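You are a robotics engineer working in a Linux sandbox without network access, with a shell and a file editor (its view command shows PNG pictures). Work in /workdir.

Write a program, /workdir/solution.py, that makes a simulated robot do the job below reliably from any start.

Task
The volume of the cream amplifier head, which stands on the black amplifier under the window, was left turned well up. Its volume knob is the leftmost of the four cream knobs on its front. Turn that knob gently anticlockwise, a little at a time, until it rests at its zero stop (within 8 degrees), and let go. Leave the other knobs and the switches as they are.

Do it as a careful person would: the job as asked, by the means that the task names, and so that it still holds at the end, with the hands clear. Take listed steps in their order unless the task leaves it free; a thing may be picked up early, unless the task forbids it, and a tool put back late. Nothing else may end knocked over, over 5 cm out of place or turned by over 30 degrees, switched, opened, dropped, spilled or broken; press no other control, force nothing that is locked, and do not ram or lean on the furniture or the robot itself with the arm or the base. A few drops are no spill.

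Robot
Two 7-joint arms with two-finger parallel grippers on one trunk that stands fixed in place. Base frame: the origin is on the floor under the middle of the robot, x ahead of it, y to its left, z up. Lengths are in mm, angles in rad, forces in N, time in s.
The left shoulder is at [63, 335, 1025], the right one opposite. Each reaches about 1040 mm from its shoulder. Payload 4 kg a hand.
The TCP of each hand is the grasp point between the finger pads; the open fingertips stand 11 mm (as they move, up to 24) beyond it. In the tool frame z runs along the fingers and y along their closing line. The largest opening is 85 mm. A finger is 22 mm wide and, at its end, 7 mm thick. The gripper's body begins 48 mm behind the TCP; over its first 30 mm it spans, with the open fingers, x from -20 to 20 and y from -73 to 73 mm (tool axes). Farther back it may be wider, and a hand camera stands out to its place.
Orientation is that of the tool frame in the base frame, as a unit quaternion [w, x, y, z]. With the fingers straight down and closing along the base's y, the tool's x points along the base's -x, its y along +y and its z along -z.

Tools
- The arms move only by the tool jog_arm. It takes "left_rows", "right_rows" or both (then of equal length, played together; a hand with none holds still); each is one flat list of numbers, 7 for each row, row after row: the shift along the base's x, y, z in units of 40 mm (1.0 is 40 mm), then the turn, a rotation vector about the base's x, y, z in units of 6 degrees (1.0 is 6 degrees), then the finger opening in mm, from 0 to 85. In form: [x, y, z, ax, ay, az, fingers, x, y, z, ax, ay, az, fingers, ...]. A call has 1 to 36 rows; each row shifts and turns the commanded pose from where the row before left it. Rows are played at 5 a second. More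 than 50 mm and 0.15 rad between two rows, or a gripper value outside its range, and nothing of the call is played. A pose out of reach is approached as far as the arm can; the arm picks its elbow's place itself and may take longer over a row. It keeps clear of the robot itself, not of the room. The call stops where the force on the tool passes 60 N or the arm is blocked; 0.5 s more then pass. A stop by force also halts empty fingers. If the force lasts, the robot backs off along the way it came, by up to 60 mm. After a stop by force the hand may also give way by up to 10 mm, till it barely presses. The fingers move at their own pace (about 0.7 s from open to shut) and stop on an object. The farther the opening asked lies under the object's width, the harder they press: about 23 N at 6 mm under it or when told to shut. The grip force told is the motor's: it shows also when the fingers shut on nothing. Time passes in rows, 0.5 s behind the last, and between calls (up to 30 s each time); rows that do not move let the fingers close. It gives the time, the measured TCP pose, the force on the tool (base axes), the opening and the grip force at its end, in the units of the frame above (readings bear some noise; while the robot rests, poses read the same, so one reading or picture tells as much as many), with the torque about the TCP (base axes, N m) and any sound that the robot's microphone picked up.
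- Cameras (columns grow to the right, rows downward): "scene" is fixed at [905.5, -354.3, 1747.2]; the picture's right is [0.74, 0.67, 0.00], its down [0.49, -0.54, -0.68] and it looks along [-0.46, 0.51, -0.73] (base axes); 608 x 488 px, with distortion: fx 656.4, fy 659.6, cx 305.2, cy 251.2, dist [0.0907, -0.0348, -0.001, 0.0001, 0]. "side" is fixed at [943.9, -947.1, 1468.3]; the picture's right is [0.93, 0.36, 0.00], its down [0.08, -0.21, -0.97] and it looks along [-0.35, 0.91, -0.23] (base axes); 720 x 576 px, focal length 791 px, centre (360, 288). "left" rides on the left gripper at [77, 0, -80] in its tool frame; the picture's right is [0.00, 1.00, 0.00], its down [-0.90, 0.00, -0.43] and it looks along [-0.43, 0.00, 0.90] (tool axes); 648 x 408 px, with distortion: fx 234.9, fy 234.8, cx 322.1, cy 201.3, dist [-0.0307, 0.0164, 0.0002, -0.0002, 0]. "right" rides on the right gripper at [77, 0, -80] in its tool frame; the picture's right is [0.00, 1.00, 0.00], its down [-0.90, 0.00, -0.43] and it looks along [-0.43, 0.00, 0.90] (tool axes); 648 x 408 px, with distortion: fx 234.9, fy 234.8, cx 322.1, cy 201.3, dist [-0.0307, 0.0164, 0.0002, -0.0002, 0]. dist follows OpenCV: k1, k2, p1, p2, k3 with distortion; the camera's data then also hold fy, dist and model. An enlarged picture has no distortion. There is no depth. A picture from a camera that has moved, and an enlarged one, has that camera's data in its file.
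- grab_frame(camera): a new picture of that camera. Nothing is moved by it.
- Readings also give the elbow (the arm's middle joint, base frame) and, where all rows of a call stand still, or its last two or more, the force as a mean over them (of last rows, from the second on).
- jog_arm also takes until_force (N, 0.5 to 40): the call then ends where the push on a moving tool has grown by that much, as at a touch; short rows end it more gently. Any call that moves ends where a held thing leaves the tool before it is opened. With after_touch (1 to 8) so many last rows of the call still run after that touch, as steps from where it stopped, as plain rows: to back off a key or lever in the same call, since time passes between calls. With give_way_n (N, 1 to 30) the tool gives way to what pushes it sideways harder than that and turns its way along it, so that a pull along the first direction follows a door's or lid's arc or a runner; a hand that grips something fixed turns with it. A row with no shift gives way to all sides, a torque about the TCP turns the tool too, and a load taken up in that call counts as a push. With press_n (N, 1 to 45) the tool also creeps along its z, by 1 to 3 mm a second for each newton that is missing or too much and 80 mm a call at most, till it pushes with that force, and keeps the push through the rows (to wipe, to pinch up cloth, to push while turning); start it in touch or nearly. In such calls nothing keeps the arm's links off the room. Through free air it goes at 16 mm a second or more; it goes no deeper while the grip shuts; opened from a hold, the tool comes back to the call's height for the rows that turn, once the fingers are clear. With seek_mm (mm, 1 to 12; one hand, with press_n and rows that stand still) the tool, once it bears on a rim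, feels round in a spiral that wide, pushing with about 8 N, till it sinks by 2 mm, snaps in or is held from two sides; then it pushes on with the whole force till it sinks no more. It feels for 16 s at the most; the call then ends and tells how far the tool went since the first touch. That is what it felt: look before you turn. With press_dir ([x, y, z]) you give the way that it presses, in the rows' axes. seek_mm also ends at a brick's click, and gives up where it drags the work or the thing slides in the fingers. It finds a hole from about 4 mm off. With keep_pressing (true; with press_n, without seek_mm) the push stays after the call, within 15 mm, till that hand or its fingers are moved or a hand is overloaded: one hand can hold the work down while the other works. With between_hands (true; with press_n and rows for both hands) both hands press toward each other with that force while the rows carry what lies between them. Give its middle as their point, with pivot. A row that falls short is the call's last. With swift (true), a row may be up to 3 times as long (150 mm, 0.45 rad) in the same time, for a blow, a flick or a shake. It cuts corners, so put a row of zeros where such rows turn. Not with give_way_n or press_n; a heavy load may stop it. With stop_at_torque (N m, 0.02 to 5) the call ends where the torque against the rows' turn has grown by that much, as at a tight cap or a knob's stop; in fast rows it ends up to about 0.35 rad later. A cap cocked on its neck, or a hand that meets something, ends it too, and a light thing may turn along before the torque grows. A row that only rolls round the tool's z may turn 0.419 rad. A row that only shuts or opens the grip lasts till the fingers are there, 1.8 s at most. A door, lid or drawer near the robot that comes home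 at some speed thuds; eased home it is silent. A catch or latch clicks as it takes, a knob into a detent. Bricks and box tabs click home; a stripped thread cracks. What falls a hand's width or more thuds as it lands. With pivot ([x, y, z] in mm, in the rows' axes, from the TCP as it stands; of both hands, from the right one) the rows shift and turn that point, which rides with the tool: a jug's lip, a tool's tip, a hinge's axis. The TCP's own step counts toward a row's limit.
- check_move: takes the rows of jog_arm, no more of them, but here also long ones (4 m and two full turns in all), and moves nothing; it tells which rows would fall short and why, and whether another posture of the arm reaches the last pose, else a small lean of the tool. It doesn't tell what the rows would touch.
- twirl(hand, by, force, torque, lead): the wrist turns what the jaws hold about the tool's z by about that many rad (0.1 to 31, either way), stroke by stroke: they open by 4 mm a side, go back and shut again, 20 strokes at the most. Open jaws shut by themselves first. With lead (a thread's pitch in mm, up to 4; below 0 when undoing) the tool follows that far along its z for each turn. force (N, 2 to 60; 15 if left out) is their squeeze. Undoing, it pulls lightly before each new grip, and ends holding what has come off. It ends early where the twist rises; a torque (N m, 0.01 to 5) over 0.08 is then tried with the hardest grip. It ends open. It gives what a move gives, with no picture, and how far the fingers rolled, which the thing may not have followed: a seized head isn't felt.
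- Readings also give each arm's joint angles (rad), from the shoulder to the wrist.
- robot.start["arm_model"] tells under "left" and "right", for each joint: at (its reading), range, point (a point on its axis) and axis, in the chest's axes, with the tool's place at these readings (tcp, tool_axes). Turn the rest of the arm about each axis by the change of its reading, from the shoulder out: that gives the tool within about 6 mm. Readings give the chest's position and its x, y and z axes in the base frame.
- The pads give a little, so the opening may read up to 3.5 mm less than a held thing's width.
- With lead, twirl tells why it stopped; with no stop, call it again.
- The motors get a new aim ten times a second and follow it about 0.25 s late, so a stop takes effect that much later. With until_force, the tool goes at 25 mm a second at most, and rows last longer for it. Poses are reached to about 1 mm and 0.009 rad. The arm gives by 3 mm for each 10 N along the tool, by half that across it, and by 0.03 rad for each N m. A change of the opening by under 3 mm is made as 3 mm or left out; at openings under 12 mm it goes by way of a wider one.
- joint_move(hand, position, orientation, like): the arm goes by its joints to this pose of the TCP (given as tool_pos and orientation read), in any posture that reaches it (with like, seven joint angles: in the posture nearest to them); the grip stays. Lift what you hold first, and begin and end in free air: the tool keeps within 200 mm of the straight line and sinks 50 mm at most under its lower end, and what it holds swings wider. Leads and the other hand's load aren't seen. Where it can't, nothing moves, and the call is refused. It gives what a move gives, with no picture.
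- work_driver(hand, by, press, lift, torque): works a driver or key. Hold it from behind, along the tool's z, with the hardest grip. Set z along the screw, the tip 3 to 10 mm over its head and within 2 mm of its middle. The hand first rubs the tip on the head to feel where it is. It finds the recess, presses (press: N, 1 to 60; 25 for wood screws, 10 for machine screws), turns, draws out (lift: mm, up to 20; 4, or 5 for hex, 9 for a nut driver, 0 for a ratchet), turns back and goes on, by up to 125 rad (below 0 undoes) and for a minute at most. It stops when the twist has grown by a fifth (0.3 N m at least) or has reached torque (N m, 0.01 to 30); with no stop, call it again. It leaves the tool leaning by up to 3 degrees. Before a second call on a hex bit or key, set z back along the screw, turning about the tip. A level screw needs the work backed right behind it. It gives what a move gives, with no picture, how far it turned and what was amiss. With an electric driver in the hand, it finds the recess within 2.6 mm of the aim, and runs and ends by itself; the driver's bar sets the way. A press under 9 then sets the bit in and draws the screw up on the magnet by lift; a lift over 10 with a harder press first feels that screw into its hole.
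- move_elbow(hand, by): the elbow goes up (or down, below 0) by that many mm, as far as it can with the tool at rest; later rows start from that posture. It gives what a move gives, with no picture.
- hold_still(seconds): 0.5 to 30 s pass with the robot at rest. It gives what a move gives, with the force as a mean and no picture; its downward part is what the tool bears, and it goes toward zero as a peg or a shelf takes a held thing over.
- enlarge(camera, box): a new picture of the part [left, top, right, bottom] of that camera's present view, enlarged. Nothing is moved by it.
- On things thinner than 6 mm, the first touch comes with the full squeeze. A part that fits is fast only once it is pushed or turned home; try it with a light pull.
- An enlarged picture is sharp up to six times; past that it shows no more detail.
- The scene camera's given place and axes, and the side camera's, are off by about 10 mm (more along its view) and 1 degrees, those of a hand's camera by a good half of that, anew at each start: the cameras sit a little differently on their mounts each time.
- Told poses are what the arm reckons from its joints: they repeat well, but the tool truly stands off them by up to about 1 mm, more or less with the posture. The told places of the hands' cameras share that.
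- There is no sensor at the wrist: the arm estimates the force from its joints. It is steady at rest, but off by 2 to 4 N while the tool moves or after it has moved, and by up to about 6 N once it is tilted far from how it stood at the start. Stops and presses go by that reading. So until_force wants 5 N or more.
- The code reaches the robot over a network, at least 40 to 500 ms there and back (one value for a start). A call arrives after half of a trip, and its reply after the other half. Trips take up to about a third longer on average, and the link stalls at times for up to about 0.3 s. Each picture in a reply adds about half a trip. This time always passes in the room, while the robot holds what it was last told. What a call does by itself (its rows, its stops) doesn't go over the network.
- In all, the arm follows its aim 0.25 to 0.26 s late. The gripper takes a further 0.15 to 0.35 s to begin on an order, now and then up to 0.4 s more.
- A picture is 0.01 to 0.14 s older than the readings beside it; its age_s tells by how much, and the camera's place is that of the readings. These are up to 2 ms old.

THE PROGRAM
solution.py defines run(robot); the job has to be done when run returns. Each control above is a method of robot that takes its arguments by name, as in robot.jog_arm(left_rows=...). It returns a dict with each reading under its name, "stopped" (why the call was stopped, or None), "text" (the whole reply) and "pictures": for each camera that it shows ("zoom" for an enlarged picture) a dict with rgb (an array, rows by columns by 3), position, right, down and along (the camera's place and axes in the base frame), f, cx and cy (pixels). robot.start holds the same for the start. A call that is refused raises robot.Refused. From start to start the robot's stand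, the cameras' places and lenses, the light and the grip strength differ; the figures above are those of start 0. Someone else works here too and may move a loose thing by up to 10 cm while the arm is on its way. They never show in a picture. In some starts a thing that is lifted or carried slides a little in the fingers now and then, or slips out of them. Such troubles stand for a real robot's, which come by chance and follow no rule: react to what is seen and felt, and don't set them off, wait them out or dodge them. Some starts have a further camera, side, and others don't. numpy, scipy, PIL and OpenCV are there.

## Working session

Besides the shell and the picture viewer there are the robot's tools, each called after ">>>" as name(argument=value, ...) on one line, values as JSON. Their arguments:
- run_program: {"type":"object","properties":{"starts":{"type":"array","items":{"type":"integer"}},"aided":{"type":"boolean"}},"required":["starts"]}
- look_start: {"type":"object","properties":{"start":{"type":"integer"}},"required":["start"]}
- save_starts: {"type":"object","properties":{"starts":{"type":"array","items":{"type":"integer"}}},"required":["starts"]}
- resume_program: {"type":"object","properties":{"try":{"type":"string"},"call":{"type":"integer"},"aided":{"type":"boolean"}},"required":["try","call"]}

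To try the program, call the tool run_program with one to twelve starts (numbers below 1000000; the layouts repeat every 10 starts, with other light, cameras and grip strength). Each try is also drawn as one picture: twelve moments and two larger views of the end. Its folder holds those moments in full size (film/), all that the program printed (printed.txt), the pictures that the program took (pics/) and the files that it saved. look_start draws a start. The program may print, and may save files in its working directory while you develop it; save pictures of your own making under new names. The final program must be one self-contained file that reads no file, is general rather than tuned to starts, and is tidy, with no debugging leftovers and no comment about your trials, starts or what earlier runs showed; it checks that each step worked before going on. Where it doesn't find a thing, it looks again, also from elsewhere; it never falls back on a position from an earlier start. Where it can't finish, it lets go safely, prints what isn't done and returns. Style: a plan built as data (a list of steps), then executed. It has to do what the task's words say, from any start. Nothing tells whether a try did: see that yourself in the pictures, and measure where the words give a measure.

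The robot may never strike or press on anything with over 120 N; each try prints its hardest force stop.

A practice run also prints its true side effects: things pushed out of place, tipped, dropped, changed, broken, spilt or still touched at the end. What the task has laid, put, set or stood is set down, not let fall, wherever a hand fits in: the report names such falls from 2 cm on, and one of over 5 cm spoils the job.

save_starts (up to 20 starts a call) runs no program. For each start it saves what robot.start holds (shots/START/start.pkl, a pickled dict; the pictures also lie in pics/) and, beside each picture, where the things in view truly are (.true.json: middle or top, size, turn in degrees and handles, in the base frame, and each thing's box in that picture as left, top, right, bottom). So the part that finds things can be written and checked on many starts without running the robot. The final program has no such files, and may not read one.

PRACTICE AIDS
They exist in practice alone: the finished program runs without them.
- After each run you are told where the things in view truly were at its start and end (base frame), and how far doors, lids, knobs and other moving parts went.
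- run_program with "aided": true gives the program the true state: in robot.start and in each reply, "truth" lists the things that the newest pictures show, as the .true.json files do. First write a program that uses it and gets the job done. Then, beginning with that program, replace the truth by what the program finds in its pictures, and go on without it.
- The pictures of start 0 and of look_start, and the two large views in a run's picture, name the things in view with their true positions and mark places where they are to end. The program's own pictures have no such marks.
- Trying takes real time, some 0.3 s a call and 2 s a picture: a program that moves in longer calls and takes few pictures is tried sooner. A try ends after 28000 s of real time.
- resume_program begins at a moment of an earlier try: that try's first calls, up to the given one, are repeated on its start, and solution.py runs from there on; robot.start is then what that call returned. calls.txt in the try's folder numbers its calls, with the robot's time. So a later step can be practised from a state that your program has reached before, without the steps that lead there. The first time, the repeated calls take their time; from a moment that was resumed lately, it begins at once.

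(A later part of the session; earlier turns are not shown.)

```bash
cd /workdir; mkdir -p tmp; python3 -c "
import pickle,cv2,numpy as np
for cam in ('scene','side'):
    ims=[]
    for i in range(20):
        s=pickle.load(open(f'shots/{i}/start.pkl','rb'))
        p=s['pictures'][cam]
        im=p['rgb'][:,:,::-1].copy()
        print(cam,i,im.shape,p['f'],p['position'], p['along'])
        im=cv2.resize(im,(400,320),interpolation=cv2.INTER_AREA)
        cv2.putText(im,str(i),(5,20),0,0.7,(0,255,0),2)
        ims.append(im)
    cv2.imwrite(f'tmp/m_{cam}.png',np.vstack([np.hstack(ims[r*5:r*5+5]) for r in range(4)]))
for i in range(20):
    s=pickle.load(open(f'shots/{i}/start.pkl','rb'))
    for c in ('left','right'):
        p=s['pictures'][c];print(i,c,p['rgb'].shape,p['f'],p.get('dist'),p.get('model'),np.round(p['position']-s[c+'_tool_pos'],1),p['along'], s[c+'_orientation'])
"
```

```text
scene 0 (488, 608, 3) 656.4 [ 905.5 -354.3 1747.2] [-0.4574  0.5084 -0.7296]
scene 1 (488, 608, 3) 656.4 [ 883.4 -503.  1690.7] [-0.485   0.5822 -0.6526]
scene 2 (488, 608, 3) 656.4 [ 858.7 -526.4 1682.6] [-0.3937  0.6475 -0.6525]
scene 3 (488, 608, 3) 656.4 [ 578.4 -599.2 1628.5] [-0.0461  0.8317 -0.5533]
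scene 4 (488, 608, 3) 656.4 [ 923.2 -266.  1791.7] [-0.4749  0.3778 -0.7948]
scene 5 (488, 608, 3) 656.4 [ 902.8 -388.4 1774.7] [-0.488   0.393  -0.7794]
scene 6 (488, 608, 3) 656.4 [ 967.9 -471.4 1666.9] [-0.5422  0.5461 -0.6386]
scene 7 (488, 608, 3) 656.4 [ 944.7 -399.2 1679.2] [-0.5608  0.4964 -0.6626]
scene 8 (488, 608, 3) 656.4 [ 877.  -292.4 1832.2] [-0.4236  0.3795 -0.8225]
scene 9 (488, 608, 3) 656.4 [ 617.7 -498.7 1815.2] [-0.1029  0.5898 -0.801 ]
scene 10 (488, 608, 3) 656.4 [ 980.5 -817.7 1794.8] [-0.3976  0.7487 -0.5304]
scene 11 (488, 608, 3) 656.4 [ 749.  -403.8 1858.8] [-0.3146  0.4507 -0.8354]
scene 12 (488, 608, 3) 656.4 [ 630.3 -556.1 1790.3] [-0.1084  0.6605 -0.743 ]
scene 13 (488, 608, 3) 656.4 [ 727.3 -404.4 1813.1] [-0.2613  0.5438 -0.7975]
scene 14 (488, 608, 3) 656.4 [ 717.8 -369.6 1863.1] [-0.2298  0.5095 -0.8292]
scene 15 (488, 608, 3) 656.4 [ 720.1 -549.5 1721.3] [-0.2398  0.6759 -0.6969]
scene 16 (488, 608, 3) 656.4 [ 641.9 -505.1 1815.5] [-0.1131  0.6187 -0.7774]
scene 17 (488, 608, 3) 656.4 [ 975.  -433.4 1603. ] [-0.5896  0.5627 -0.5794]
scene 18 (488, 608, 3) 656.4 [ 938.3 -696.3 1960.4] [-0.3531  0.6447 -0.678 ]
scene 19 (488, 608, 3) 656.4 [ 919.9 -466.9 1699. ] [-0.5198  0.5119 -0.6839]
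side 0 (576, 720, 3) 791.3 [ 943.9 -947.1 1468.3] [-0.3498  0.9084 -0.229 ]
side 1 (576, 720, 3) 791.3 [  64.9 -637.6 1495.7] [ 0.618   0.7153 -0.3263]
side 2 (576, 720, 3) 791.3 [  94.4 -638.  1343.7] [ 0.5594  0.8196 -0.1238]
side 3 (576, 720, 3) 791.3 [1296.5 -687.7 1483. ] [-0.7085  0.6524 -0.2692]
side 4 (576, 720, 3) 791.3 [ 837.8 -947.8 1585.5] [-0.2511  0.9065 -0.3393]
side 5 (576, 720, 3) 791.3 [1145.4 -921.  1459.4] [-0.5715  0.7874 -0.2308]
side 6 (576, 720, 3) 791.3 [ 136.5 -675.5 1443.6] [ 0.4944  0.832  -0.2517]
side 7 (576, 720, 3) 791.3 [ 481.7 -721.  1455.2] [ 0.049   0.9565 -0.2875]
side 8 (576, 720, 3) 791.3 [ 577.1 -699.3 1481.2] [-0.0524  0.9456 -0.3212]
side 9 (576, 720, 3) 791.3 [ 134.3 -663.6 1437.3] [ 0.5112  0.8238 -0.2449]
side 10 (576, 720, 3) 791.3 [ 142.8 -625.7 1470.9] [ 0.5337  0.7927 -0.2947]
side 11 (576, 720, 3) 791.3 [1301.9 -728.3 1564.9] [-0.7163  0.6    -0.3563]
side 12 (576, 720, 3) 791.3 [  91.9 -648.8 1446.2] [ 0.5497  0.7946 -0.2578]
side 13 (576, 720, 3) 791.3 [ 980.3 -949.5 1469.1] [-0.4127  0.8807 -0.2326]
side 14 (576, 720, 3) 791.3 [1158.1 -365.4 1353.1] [-0.8235  0.5268 -0.2106]
side 15 (576, 720, 3) 791.3 [1279.6 -771.4 1419.7] [-0.6988  0.6858 -0.2035]
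side 16 (576, 720, 3) 791.3 [1116.9 -946.  1391. ] [-0.5178  0.8408 -0.1576]
side 17 (576, 720, 3) 791.3 [ 233.1 -632.8 1524.7] [ 0.4634  0.8167 -0.3438]
side 18 (576, 720, 3) 791.3 [  588.6 -1057.6  1442.1] [-0.0305  0.982  -0.1867]
side 19 (576, 720, 3) 791.3 [  643.2 -1109.   1537.3] [-0.1082  0.953  -0.2831]
0 left (408, 648, 3) 234.9 [-0.0307  0.0164  0.0002 -0.0002  0.    ] radial [-75.6   0.   79.8] [ 4.292e-01 -8.000e-04 -9.032e-01] [-0.001, 0.001, 1.0, 0.001]
0 right (408, 648, 3) 234.9 [-0.0307  0.0164  0.0002 -0.0002  0.    ] radial [-77.   -0.3  79.3] [ 0.4316 -0.0021 -0.9021] [0.001, 0.0, 1.0, 0.0]
1 left (408, 648, 3) 234.9 [-0.0307  0.0164  0.0002 -0.0002  0.    ] radial [-77.4  -0.6  79.4] [ 0.4313 -0.001  -0.9022] [0.001, 0.001, 1.0, 0.0]
1 right (408, 648, 3) 234.9 [-0.0307  0.0164  0.0002 -0.0002  0.    ] radial [-77.4   0.2  79.1] [ 4.308e-01  2.000e-04 -9.025e-01] [0.0, 0.001, 1.0, 0.001]
2 left (408, 648, 3) 234.9 [-0.0307  0.0164  0.0002 -0.0002  0.    ] radial [-77.8  -0.6  79.4] [ 4.322e-01  1.000e-04 -9.018e-01] [0.001, 0.001, 1.0, 0.0]
2 right (408, 648, 3) 234.9 [-0.0307  0.0164  0.0002 -0.0002  0.    ] radial [-77.3   0.1  79. ] [ 0.4302  0.002  -0.9027] [0.0, -0.001, 1.0, 0.0]
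3 left (408, 648, 3) 234.9 [-0.0307  0.0164  0.0002 -0.0002  0.    ] radial [-76.6  -0.1  79.3] [ 0.4301  0.0011 -0.9028] [0.0, -0.001, 1.0, 0.0]
3 right (408, 648, 3) 234.9 [-0.0307  0.0164  0.0002 -0.0002  0.    ] radial [-76.5  -0.3  79.2] [ 4.294e-01 -1.000e-04 -9.031e-01] [-0.001, 0.001, 1.0, 0.0]
4 left (408, 648, 3) 234.9 [-0.0307  0.0164  0.0002 -0.0002  0.    ] radial [-76.6  -0.4  79.7] [ 0.4303 -0.0025 -0.9027] [0.0, 0.001, 1.0, -0.001]
4 right (408, 648, 3) 234.9 [-0.0307  0.0164  0.0002 -0.0002  0.    ] radial [-76.9  -0.2  79. ] [ 4.313e-01  2.000e-04 -9.022e-01] [0.0, 0.0, 1.0, 0.0]
5 left (408, 648, 3) 234.9 [-0.0307  0.0164  0.0002 -0.0002  0.    ] radial [-76.2   0.4  79.6] [ 4.300e-01  2.000e-04 -9.029e-01] [0.0, 0.0, 1.0, 0.0]
5 right (408, 648, 3) 234.9 [-0.0307  0.0164  0.0002 -0.0002  0.    ] radial [-76.6  -0.1  78.9] [ 4.291e-01  2.000e-04 -9.033e-01] [0.0, 0.0, 1.0, 0.0]
6 left (408, 648, 3) 234.9 [-0.0307  0.0164  0.0002 -0.0002  0.    ] radial [-76.   -0.3  79.7] [ 0.4307 -0.0015 -0.9025] [0.0, 0.0, 1.0, 0.0]
6 right (408, 648, 3) 234.9 [-0.0307  0.0164  0.0002 -0.0002  0.    ] radial [-77.1  -0.2  79.3] [ 0.4298 -0.001  -0.9029] [0.0, 0.0, 1.0, 0.0]
7 left (408, 648, 3) 234.9 [-0.0307  0.0164  0.0002 -0.0002  0.    ] radial [-77.9  -0.1  79.8] [ 4.316e-01 -5.000e-04 -9.021e-01] [0.0, 0.0, 1.0, 0.0]
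7 right (408, 648, 3) 234.9 [-0.0307  0.0164  0.0002 -0.0002  0.    ] radial [-77.3   0.3  79.1] [ 4.314e-01 -3.000e-04 -9.021e-01] [0.0, 0.001, 1.0, 0.0]
8 left (408, 648, 3) 234.9 [-0.0307  0.0164  0.0002 -0.0002  0.    ] radial [-76.6   0.9  79.2] [ 0.4329 -0.0016 -0.9015] [0.002, 0.001, 1.0, -0.001]
8 right (408, 648, 3) 234.9 [-0.0307  0.0164  0.0002 -0.0002  0.    ] radial [-76.9   0.   79.3] [ 4.312e-01  2.000e-04 -9.023e-01] [0.001, 0.001, 1.0, 0.0]
9 left (408, 648, 3) 234.9 [-0.0307  0.0164  0.0002 -0.0002  0.    ] radial [-77.6   0.3  79.7] [ 4.305e-01  5.000e-04 -9.026e-01] [0.0, 0.0, 1.0, 0.0]
9 right (408, 648, 3) 234.9 [-0.0307  0.0164  0.0002 -0.0002  0.    ] radial [-77.1   0.3  79.1] [ 4.320e-01 -2.000e-04 -9.018e-01] [0.001, 0.0, 1.0, 0.0]
10 left (408, 648, 3) 234.9 [-0.0307  0.0164  0.0002 -0.0002  0.    ] radial [-77.8   0.6  79.4] [ 0.4314 -0.002  -0.9022] [0.0, 0.001, 1.0, 0.0]
10 right (408, 648, 3) 234.9 [-0.0307  0.0164  0.0002 -0.0002  0.    ] radial [-76.7   0.5  79.2] [ 0.4317 -0.0015 -0.9021] [0.0, 0.0, 1.0, 0.0]
11 left (408, 648, 3) 234.9 [-0.0307  0.0164  0.0002 -0.0002  0.    ] radial [-77.6   0.6  79.4] [ 4.324e-01  5.000e-04 -9.016e-01] [0.002, 0.003, 1.0, 0.002]
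11 right (408, 648, 3) 234.9 [-0.0307  0.0164  0.0002 -0.0002  0.    ] radial [-76.6   0.3  79.2] [ 0.4313  0.0017 -0.9022] [0.001, 0.0, 1.0, 0.001]
12 left (408, 648, 3) 234.9 [-0.0307  0.0164  0.0002 -0.0002  0.    ] radial [-77.7  -0.3  79.5] [ 4.299e-01 -4.000e-04 -9.029e-01] [0.0, -0.001, 1.0, 0.0]
12 right (408, 648, 3) 234.9 [-0.0307  0.0164  0.0002 -0.0002  0.    ] radial [-77.3   0.3  78.9] [ 4.323e-01 -5.000e-04 -9.018e-01] [0.001, 0.001, 1.0, 0.001]
13 left (408, 648, 3) 234.9 [-0.0307  0.0164  0.0002 -0.0002  0.    ] radial [-77.8   0.5  79.3] [ 4.314e-01 -3.000e-04 -9.022e-01] [0.001, 0.0, 1.0, 0.0]
13 right (408, 648, 3) 234.9 [-0.0307  0.0164  0.0002 -0.0002  0.    ] radial [-76.7   0.3  78.9] [ 4.313e-01 -8.000e-04 -9.023e-01] [0.0, 0.0, 1.0, 0.0]
14 left (408, 648, 3) 234.9 [-0.0307  0.0164  0.0002 -0.0002  0.    ] radial [-76.3   0.2  79.4] [ 0.4321 -0.0013 -0.9019] [0.0, 0.001, 1.0, -0.001]
14 right (408, 648, 3) 234.9 [-0.0307  0.0164  0.0002 -0.0002  0.    ] radial [-77.   -0.1  79.2] [ 4.313e-01  1.000e-04 -9.022e-01] [0.0, 0.0, 1.0, 0.0]
15 left (408, 648, 3) 234.9 [-0.0307  0.0164  0.0002 -0.0002  0.    ] radial [-75.8  -1.5  77.6] [ 0.431   0.0018 -0.9024] [0.001, -0.001, 1.0, 0.001]
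15 right (408, 648, 3) 234.9 [-0.0307  0.0164  0.0002 -0.0002  0.    ] radial [-77.1  -0.2  78.9] [ 4.290e-01 -7.000e-04 -9.034e-01] [0.0, 0.0, 1.0, 0.0]
16 left (408, 648, 3) 234.9 [-0.0307  0.0164  0.0002 -0.0002  0.    ] radial [-76.6   0.9  79.9] [ 4.307e-01 -5.000e-04 -9.025e-01] [0.0, 0.0, 1.0, 0.0]
16 right (408, 648, 3) 234.9 [-0.0307  0.0164  0.0002 -0.0002  0.    ] radial [-76.9  -0.1  79.2] [ 4.318e-01 -2.000e-04 -9.019e-01] [0.0, 0.0, 1.0, 0.0]
17 left (408, 648, 3) 234.9 [-0.0307  0.0164  0.0002 -0.0002  0.    ] radial [-77.6   1.   79.6] [ 0.4297 -0.0013 -0.9029] [0.0, 0.0, 1.0, 0.0]
17 right (408, 648, 3) 234.9 [-0.0307  0.0164  0.0002 -0.0002  0.    ] radial [-76.7   0.4  79.3] [ 0.4301 -0.0015 -0.9028] [0.0, 0.001, 1.0, 0.0]
18 left (408, 648, 3) 234.9 [-0.0307  0.0164  0.0002 -0.0002  0.    ] radial [-76.5  -0.6  79.7] [ 0.4303  0.007  -0.9026] [0.0, 0.002, 1.0, 0.004]
18 right (408, 648, 3) 234.9 [-0.0307  0.0164  0.0002 -0.0002  0.    ] radial [-77.   -0.4  79.4] [ 0.4309  0.0028 -0.9024] [0.0, 0.0, 1.0, 0.001]
19 left (408, 648, 3) 234.9 [-0.0307  0.0164  0.0002 -0.0002  0.    ] radial [-77.3   0.9  79.5] [ 0.4306  0.0013 -0.9025] [0.0, 0.0, 1.0, 0.0]
19 right (408, 648, 3) 234.9 [-0.0307  0.0164  0.0002 -0.0002  0.    ] radial [-76.5   0.   79.2] [ 0.4303  0.0012 -0.9027] [0.0, 0.0, 1.0, 0.0]
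```

View /workdir/tmp/m_scene.png

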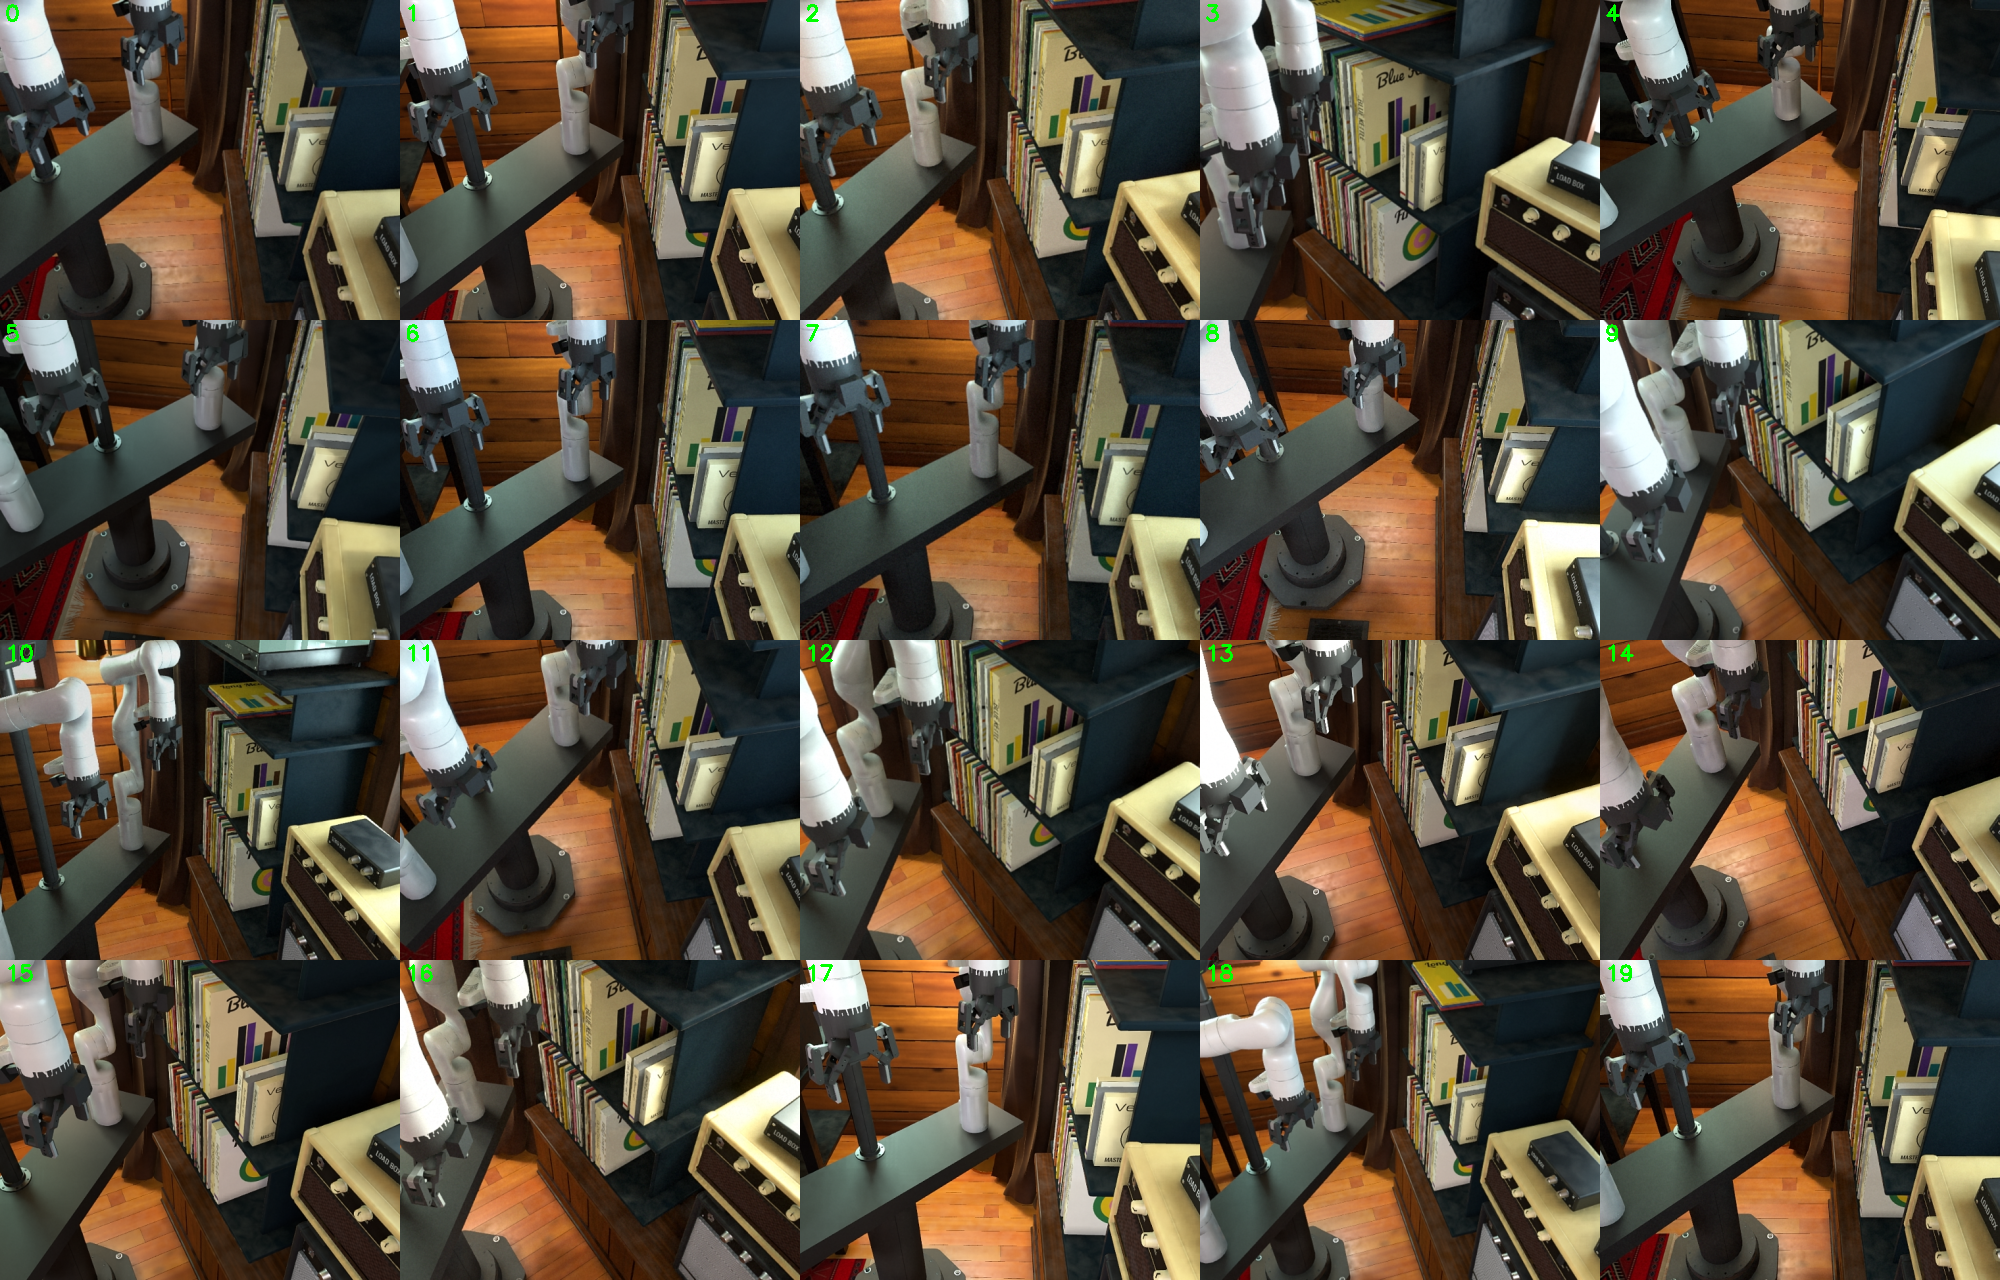

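View /workdir/tmp/m_side.png

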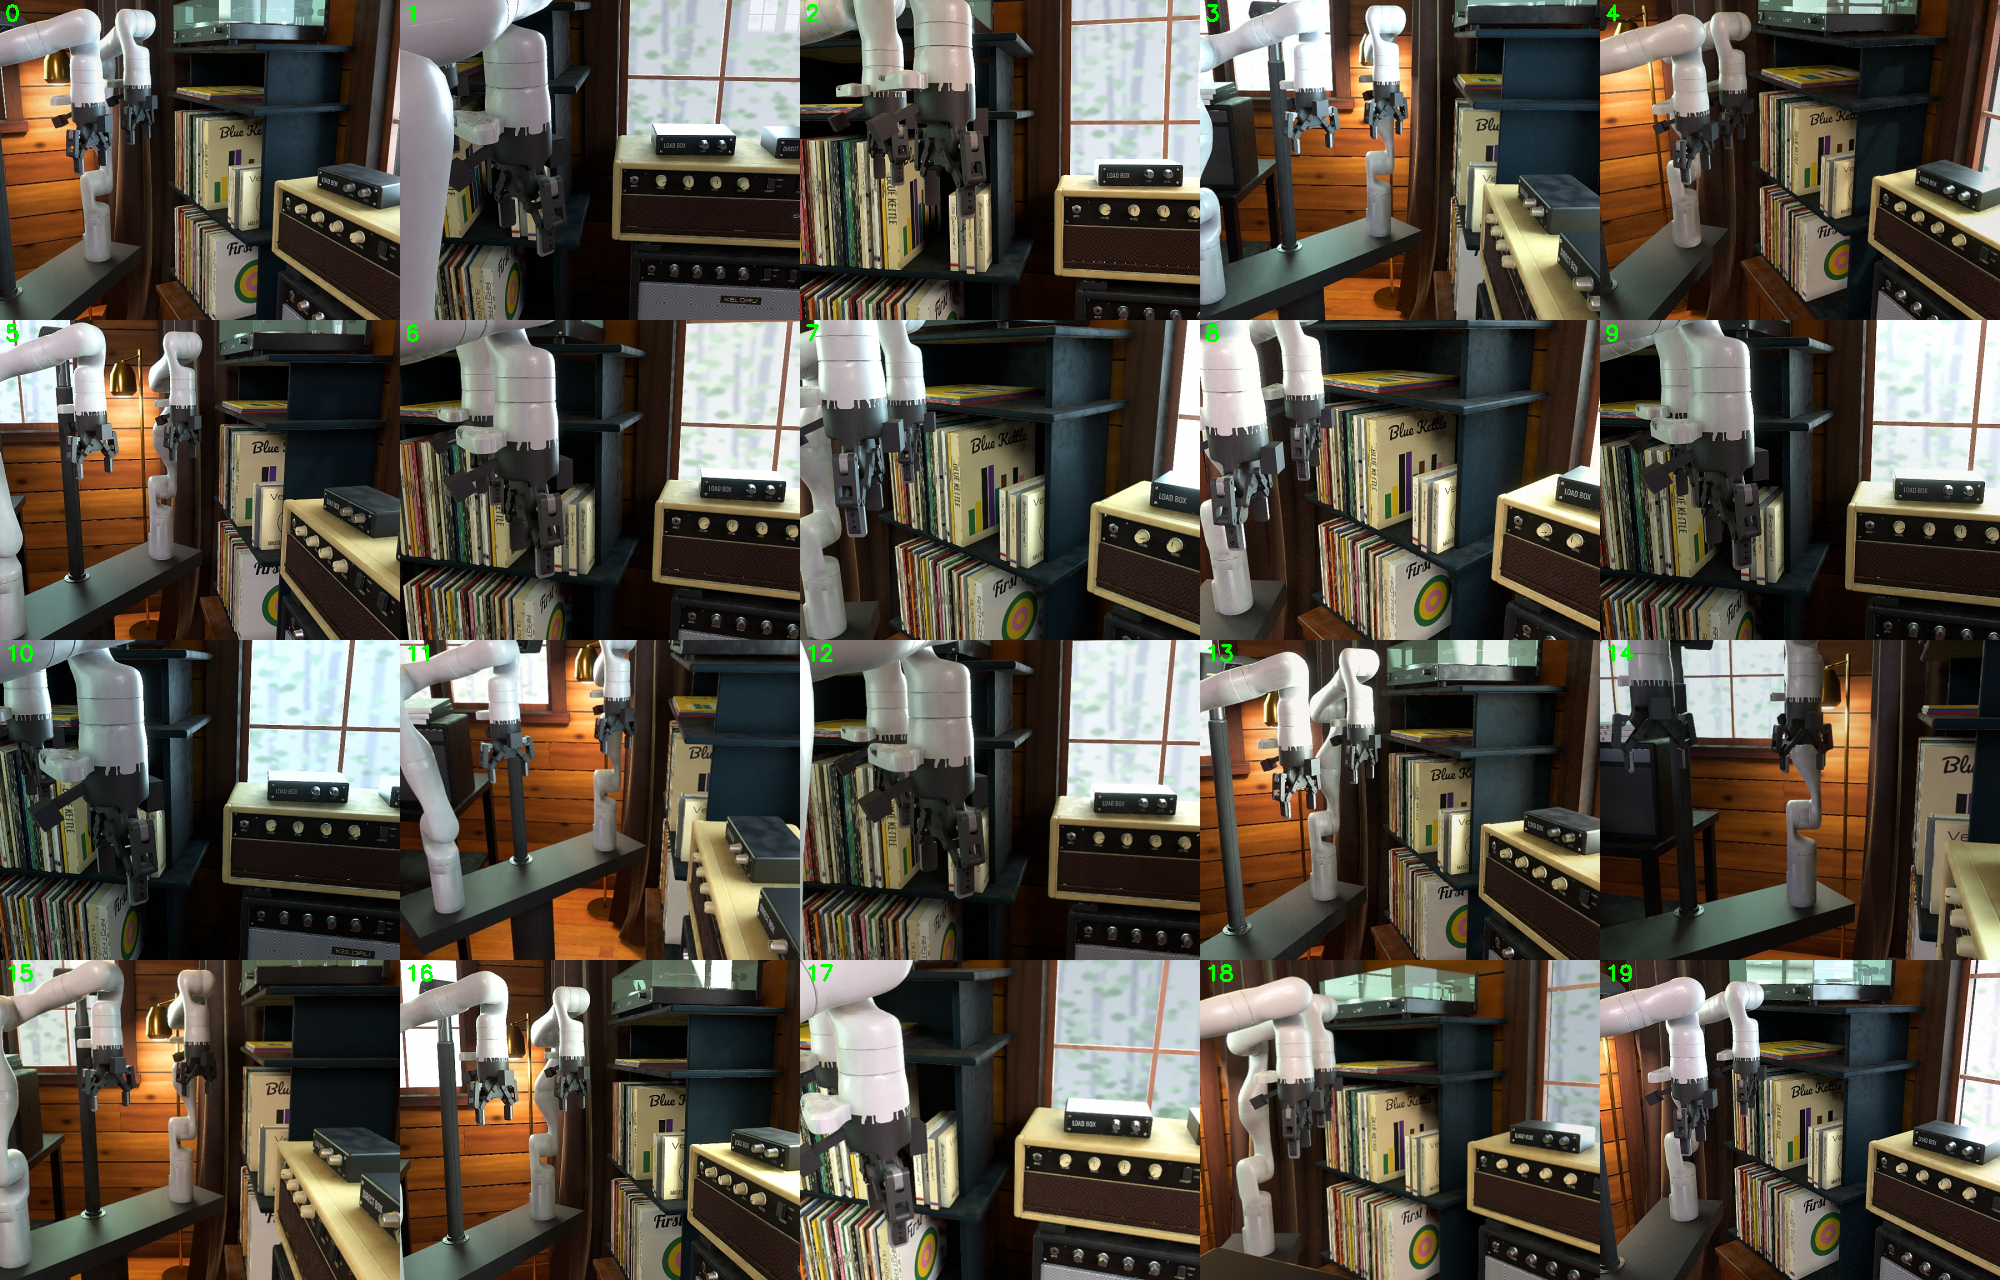

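```bash
cd /workdir; cat > solution.py <<'EOF'
import numpy as np, pickle
from scipy.spatial.transform import Rotation as Rot

def pose(r, hand='right'):
    q = r[hand+'_orientation']
    return np.array(r[hand+'_tool_pos'], float), Rot.from_quat([q[1], q[2], q[3], q[0]])

def frame(yaw, pitch, roll):
    # pitch: down from level; roll 0: camera on top
    z = np.array([np.cos(yaw)*np.cos(pitch), np.sin(yaw)*np.cos(pitch), -np.sin(pitch)])
    y = np.array([np.sin(yaw), -np.cos(yaw), 0])
    x = np.cross(y, z)
    return Rot.from_matrix(np.c_[x, y, z]) * Rot.from_rotvec([0, 0, roll])

def rows(p0, R0, p1, R1, grip, step=35, turn=0.13):
    d = p1 - p0; rv = (R1 * R0.inv()).as_rotvec()
    n = int(max(1, np.ceil(np.linalg.norm(d)/step), np.ceil(np.linalg.norm(rv)/turn)))
    return [float(v) for v in list(d/n/40) + list(np.degrees(rv)/n/6) + [grip]] * n

def run(robot):
    r = robot.start
    log = []
    def go(p, R, grip=85):
        nonlocal r
        p0, R0 = pose(r)
        rw = rows(p0, R0, np.array(p, float), R, grip)
        print(robot.check_move(right_rows=rw)['text'])
        r = robot.jog_arm(right_rows=rw)
        print(r['text']); print(list(r['pictures']))
        log.append(r)
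    t = [x for x in r['truth'] if 'volume' in x['name']][0]
    print(t)
    k = np.array(t['centre']); ax = np.array(t['axis']); ax /= np.linalg.norm(ax)
    d = np.radians
    go([450, -250, 1230], frame(d(25), d(45), d(90)))
    go([500, -250, 1150], frame(d(30), d(0), d(0)))
    go(k - 150*ax, frame(d(45), d(0), 0))
    log.append(robot.enlarge(camera='right', box=[200, 100, 524, 304]))
    print(log[-1]['text'], {a: b for a, b in log[-1]['pictures']['zoom'].items() if a != 'rgb'})
    go(k - 60*ax, frame(d(45), d(0), 0), 45)
    log.append(robot.enlarge(camera='right', box=[268, 170, 376, 278]))
    print(log[-1]['text'], {a: b for a, b in log[-1]['pictures']['zoom'].items() if a != 'rgb'})
    pickle.dump(log, open('log.pkl', 'wb'))
EOF
```

```text
(no output)
```

>>> run_program(starts=[0], aided=true)

```text
start 0: the program ran to its end; ended at 10 s after 10 calls; force stops 0; side effects: none; picture: runs/002_start0/film.png
truly, at the start (base frame, mm): cream amp head volume knob middle [819.0, 80.0, 1109.0], turned to 210.0 degrees (shut 0.0, open 270.0); turntable speed knob middle [525.0, 306.0, 1542.0], turned to 0.0 degrees (shut 0.0, open 60.0); tape box middle [654.0, 348.0, 1042.0], turned -45.0 degrees; tape box middle [632.0, 387.0, 1042.0], turned -45.0 degrees; tape box middle [651.0, 376.0, 1042.0], turned -45.0 degrees; tape box middle [680.0, 344.0, 1042.0], turned -45.0 degrees
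truly, at the end (base frame, mm): cream amp head volume knob middle [819.0, 80.0, 1109.0], turned to 210.0 degrees (shut 0.0, open 270.0); turntable speed knob middle [525.0, 306.0, 1542.0], turned to 0.0 degrees (shut 0.0, open 60.0); tape box middle [654.0, 348.0, 1042.0], turned -45.0 degrees; tape box middle [632.0, 387.0, 1042.0], turned -45.0 degrees; tape box middle [651.0, 376.0, 1042.0], turned -45.0 degrees; tape box middle [680.0, 344.0, 1042.0], turned -45.0 degrees
truly, parts that move: cream amp head volume knob turns from 0 (shut) to 270 (open) degrees: 210 at the start, 210 to 210 on the way, 210 at the end; turntable speed knob turns from 0 (shut) to 60 (open) degrees: 0 at the start, 0 to 0 on the way, 0 at the end
ft_grip_force: 0.1
left_joint angles: [0.555, 0.14, -0.044, 1.072, 0.007, 1.932, 2.546]
left_elbow: [112.1, 304.0, 1442.1]
right_tool_pos: [423.7, -205.3, 1222.2]
right_orientation: [0.256, -0.608, 0.732, -0.171]
right_wrist_force: [-1.0, -1.7, 0.4]
right_ft_torque: [0.06, -0.33, 0.05]
right_grip_width: 85.2
right_grip_force: 0.0
right_joint angles: [-0.508, 0.801, -2.435, 1.667, 1.269, 2.044, 3.061]
right_elbow: [314.1, -490.1, 1321.0]
right hand out of reach, approached as far as the arm can: row 1 (row 1: joint 6, 7 at its end (1 is at the shoulder); short by 17.0 mm and 0.105 rad)
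right joints allow a turn about the tool's z of: [6.283, 0.0]
chest position: [0.0, -0.0, 1024.8]
chest axes: [[1.0, 0.0, 0.0], [0.0, 1.0, 0.0], [0.0, 0.0, 1.0]]
[]
1.97 times; it has an f, cx and cy of its own {'position': array([ 367. , -286. , 1273.3]), 'right': array([-0.8017,  0.2038, -0.5619]), 'down': array([-0.1311,  0.8572,  0.4981]), 'along': array([ 0.5831,  0.473 , -0.6606]), 'f': 463.5, 'cx': 243.4, 'cy': 203.9, 'age_s': 0.033}
right hand would fall short: row 1, 2, 3, 4, 5, 6, 7, 8, 9, 10, 11, 12, 13, 14, 15, 16, 17, 18, 19 (row 1: joint 6, 7 at its end (1 is at the shoulder); short by 21.0 mm and 0.105 rad; another posture of the arm reaches the last pose)
time: 10.0
left_tool_pos: [351.5, 133.5, 1242.7]
left_orientation: [-0.001, 0.001, 1.0, 0.001]
left_wrist_force: [0.1, -0.5, -1.1]
left_ft_torque: [0.07, -0.05, -0.14]
left_grip_width: 85.2
left_grip_force: 0.1
left_joint angles: [0.555, 0.14, -0.044, 1.072, 0.007, 1.932, 2.546]
left_elbow: [112.0, 303.9, 1440.8]
right_tool_pos: [425.0, -204.2, 1220.5]
right_orientation: [0.259, -0.611, 0.727, -0.176]
right_wrist_force: [-3.7, -1.1, -0.5]
right_ft_torque: [0.03, -0.67, -0.02]
right_grip_width: 45.2
right_grip_force: 0.0
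right_joint angles: [-0.496, 0.81, -2.438, 1.682, 1.285, 2.049, 3.06]
right_elbow: [318.1, -487.9, 1318.1]
right hand out of reach, approached as far as the arm can: row 1 (row 1: joint 6, 7 at its end (1 is at the shoulder); short by 21.0 mm and 0.105 rad)
right joints allow a turn about the tool's z of: [6.283, 0.0]
chest position: [0.0, -0.0, 1024.8]
chest axes: [[1.0, 0.0, 0.0], [0.0, 1.0, 0.0], [0.0, 0.0, 1.0]]
[]
3.79 times; it has an f, cx and cy of its own {'position': array([ 368.8, -284.7, 1271.4]), 'right': array([-0.7957,  0.1934, -0.5741]), 'down': array([-0.1456,  0.8589,  0.4911]), 'along': array([ 0.588 ,  0.4743, -0.6553]), 'f': 889.6, 'cx': 324.2, 'cy': 118.7, 'age_s': 0.03}
```

```bash
cd /workdir; ls -R runs | head -50; cat runs/002_start0/calls.txt | cut -c1-300; grep -v '^left' runs/002_start0/printed.txt | head -60
```

```text
runs:
002_start0

runs/002_start0:
calls.txt
film
film.png
log.pkl
pics
printed.txt
solution.py

runs/002_start0/film:
00_0s.png
01_0s.png
02_0s.png
03_6s.png
04_6s.png
05_6s.png
06_6s.png
07_6s.png
08_6s.png
09_10s.png
10_10s.png
11_10s.png

runs/002_start0/pics:
000_left.json
000_left.png
000_right.json
000_right.png
000_scene.json
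000_scene.png
000_side.json
000_side.png
008_zoom.json
008_zoom.png
011_zoom.json
011_zoom.png
1 0.1 s check_move
2 6.0 s jog_arm
3 6.2 s check_move
4 7.0 s jog_arm
5 7.2 s check_move
6 8.1 s jog_arm
7 8.3 s enlarge
8 8.6 s check_move
9 10.0 s jog_arm
10 10.2 s enlarge
{'name': 'cream amp head volume knob', 'centre': [819.0, 80.0, 1109.0], 'handles': [[817.0, 78.0, 1109.0]], 'moves': 'turns', 'axis': [0.71, 0.71, 0.0], 'pivot': [826.0, 87.0, 1109.0], 'now': 210.0, 'shut_open': [0.0, 270.0]}
right hand would fall short: row 13, 14, 15, 16, 17 (row 13: joint 6, 7 at its end (1 is at the shoulder); short by 11.0 mm and 0.122 rad; another posture of the arm reaches the last pose)
time: 6.0
right_tool_pos: [422.6, -208.1, 1225.3]
right_orientation: [0.255, -0.604, 0.738, -0.161]
right_wrist_force: [-0.5, -1.4, -0.2]
right_ft_torque: [0.02, -0.39, 0.01]
right_grip_width: 85.2
right_grip_force: 0.1
right_joint angles: [-0.515, 0.806, -2.449, 1.651, 1.26, 2.049, 3.06]
right_elbow: [313.0, -493.0, 1319.1]
right hand out of reach, approached as far as the arm can: row 13 (row 13: joint 6, 7 at its end (1 is at the shoulder); short by 11.0 mm and 0.122 rad)
right joints allow a turn about the tool's z of: [6.283, 0.0]
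chest position: [0.0, -0.0, 1024.8]
chest axes: [[1.0, 0.0, 0.0], [0.0, 1.0, 0.0], [0.0, 0.0, 1.0]]
[]
right hand would fall short: row 1, 2, 3, 4, 5, 6, 7, 8, 9, 10, 11, 12, 13, 14, 15, 16, 17, 18 (row 1: joint 6, 7 at its end (1 is at the shoulder); short by 6.0 mm and 0.105 rad; no clear posture reaches the last pose from here; it does with the tool turned by [0.0, 0.0, 0.262] rad about the base axes)
time: 7.0
right_tool_pos: [422.1, -208.0, 1224.1]
right_orientation: [0.256, -0.607, 0.734, -0.164]
right_wrist_force: [0.8, -2.0, -0.3]
right_ft_torque: [0.08, -0.22, 0.05]
right_grip_width: 85.2
right_grip_force: 0.1
right_joint angles: [-0.515, 0.806, -2.449, 1.66, 1.262, 2.047, 3.063]
right_elbow: [313.8, -493.1, 1318.9]
right hand out of reach, approached as far as the arm can: row 1 (row 1: joint 6, 7 at its end (1 is at the shoulder); short by 6.0 mm and 0.105 rad)
right joints allow a turn about the tool's z of: [6.283, 0.0]
chest position: [0.0, -0.0, 1024.8]
chest axes: [[1.0, 0.0, 0.0], [0.0, 1.0, 0.0], [0.0, 0.0, 1.0]]
[]
right hand would fall short: row 1, 2, 3, 4, 5, 6, 7, 8, 9, 10, 11, 12, 13, 14, 15, 16, 17, 18, 19 (row 1: joint 6, 7 at its end (1 is at the shoulder); short by 17.0 mm and 0.105 rad; another posture of the arm reaches the last pose)
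time: 8.1
right_tool_pos: [423.7, -205.3, 1222.2]
right_orientation: [0.256, -0.608, 0.732, -0.171]
right_wrist_force: [-1.0, -1.7, 0.4]
right_ft_torque: [0.06, -0.33, 0.05]
right_grip_width: 85.2
right_grip_force: 0.0
right_joint angles: [-0.508, 0.801, -2.435, 1.667, 1.269, 2.044, 3.061]
right_elbow: [314.1, -490.1, 1321.0]
right hand out of reach, approached as far as the arm can: row 1 (row 1: joint 6, 7 at its end (1 is at the shoulder); short by 17.0 mm and 0.105 rad)
right joints allow a turn about the tool's z of: [6.283, 0.0]
chest position: [0.0, -0.0, 1024.8]
chest axes: [[1.0, 0.0, 0.0], [0.0, 1.0, 0.0], [0.0, 0.0, 1.0]]
[]
1.97 times; it has an f, cx and cy of its own {'position': array([ 367. , -286. , 1273.3]), 'right': array([-0.8017,  0.2038, -0.5619]), 'down': array([-0.1311,  0.8572,  0.4981]), 'along': array([ 0.5831,  0.473 , -0.6606]), 'f': 463.5, 'cx': 243.4, 'cy': 203.9, 'age_s': 0.033}
right hand would fall short: row 1, 2, 3, 4, 5, 6, 7, 8, 9, 10, 11, 12, 13, 14, 15, 16, 17, 18, 19 (row 1: joint 6, 7 at its end (1 is at the shoulder); short by 21.0 mm and 0.105 rad; another posture of the arm reaches the last pose)
time: 10.0
right_tool_pos: [425.0, -204.2, 1220.5]
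right_orientation: [0.259, -0.611, 0.727, -0.176]
right_wrist_force: [-3.7, -1.1, -0.5]
right_ft_torque: [0.03, -0.67, -0.02]
right_grip_width: 45.2
right_grip_force: 0.0
right_joint angles: [-0.496, 0.81, -2.438, 1.682, 1.285, 2.049, 3.06]
right_elbow: [318.1, -487.9, 1318.1]
right hand out of reach, approached as far as the arm can: row 1 (row 1: joint 6, 7 at its end (1 is at the shoulder); short by 21.0 mm and 0.105 rad)
right joints allow a turn about the tool's z of: [6.283, 0.0]
chest position: [0.0, -0.0, 1024.8]
```

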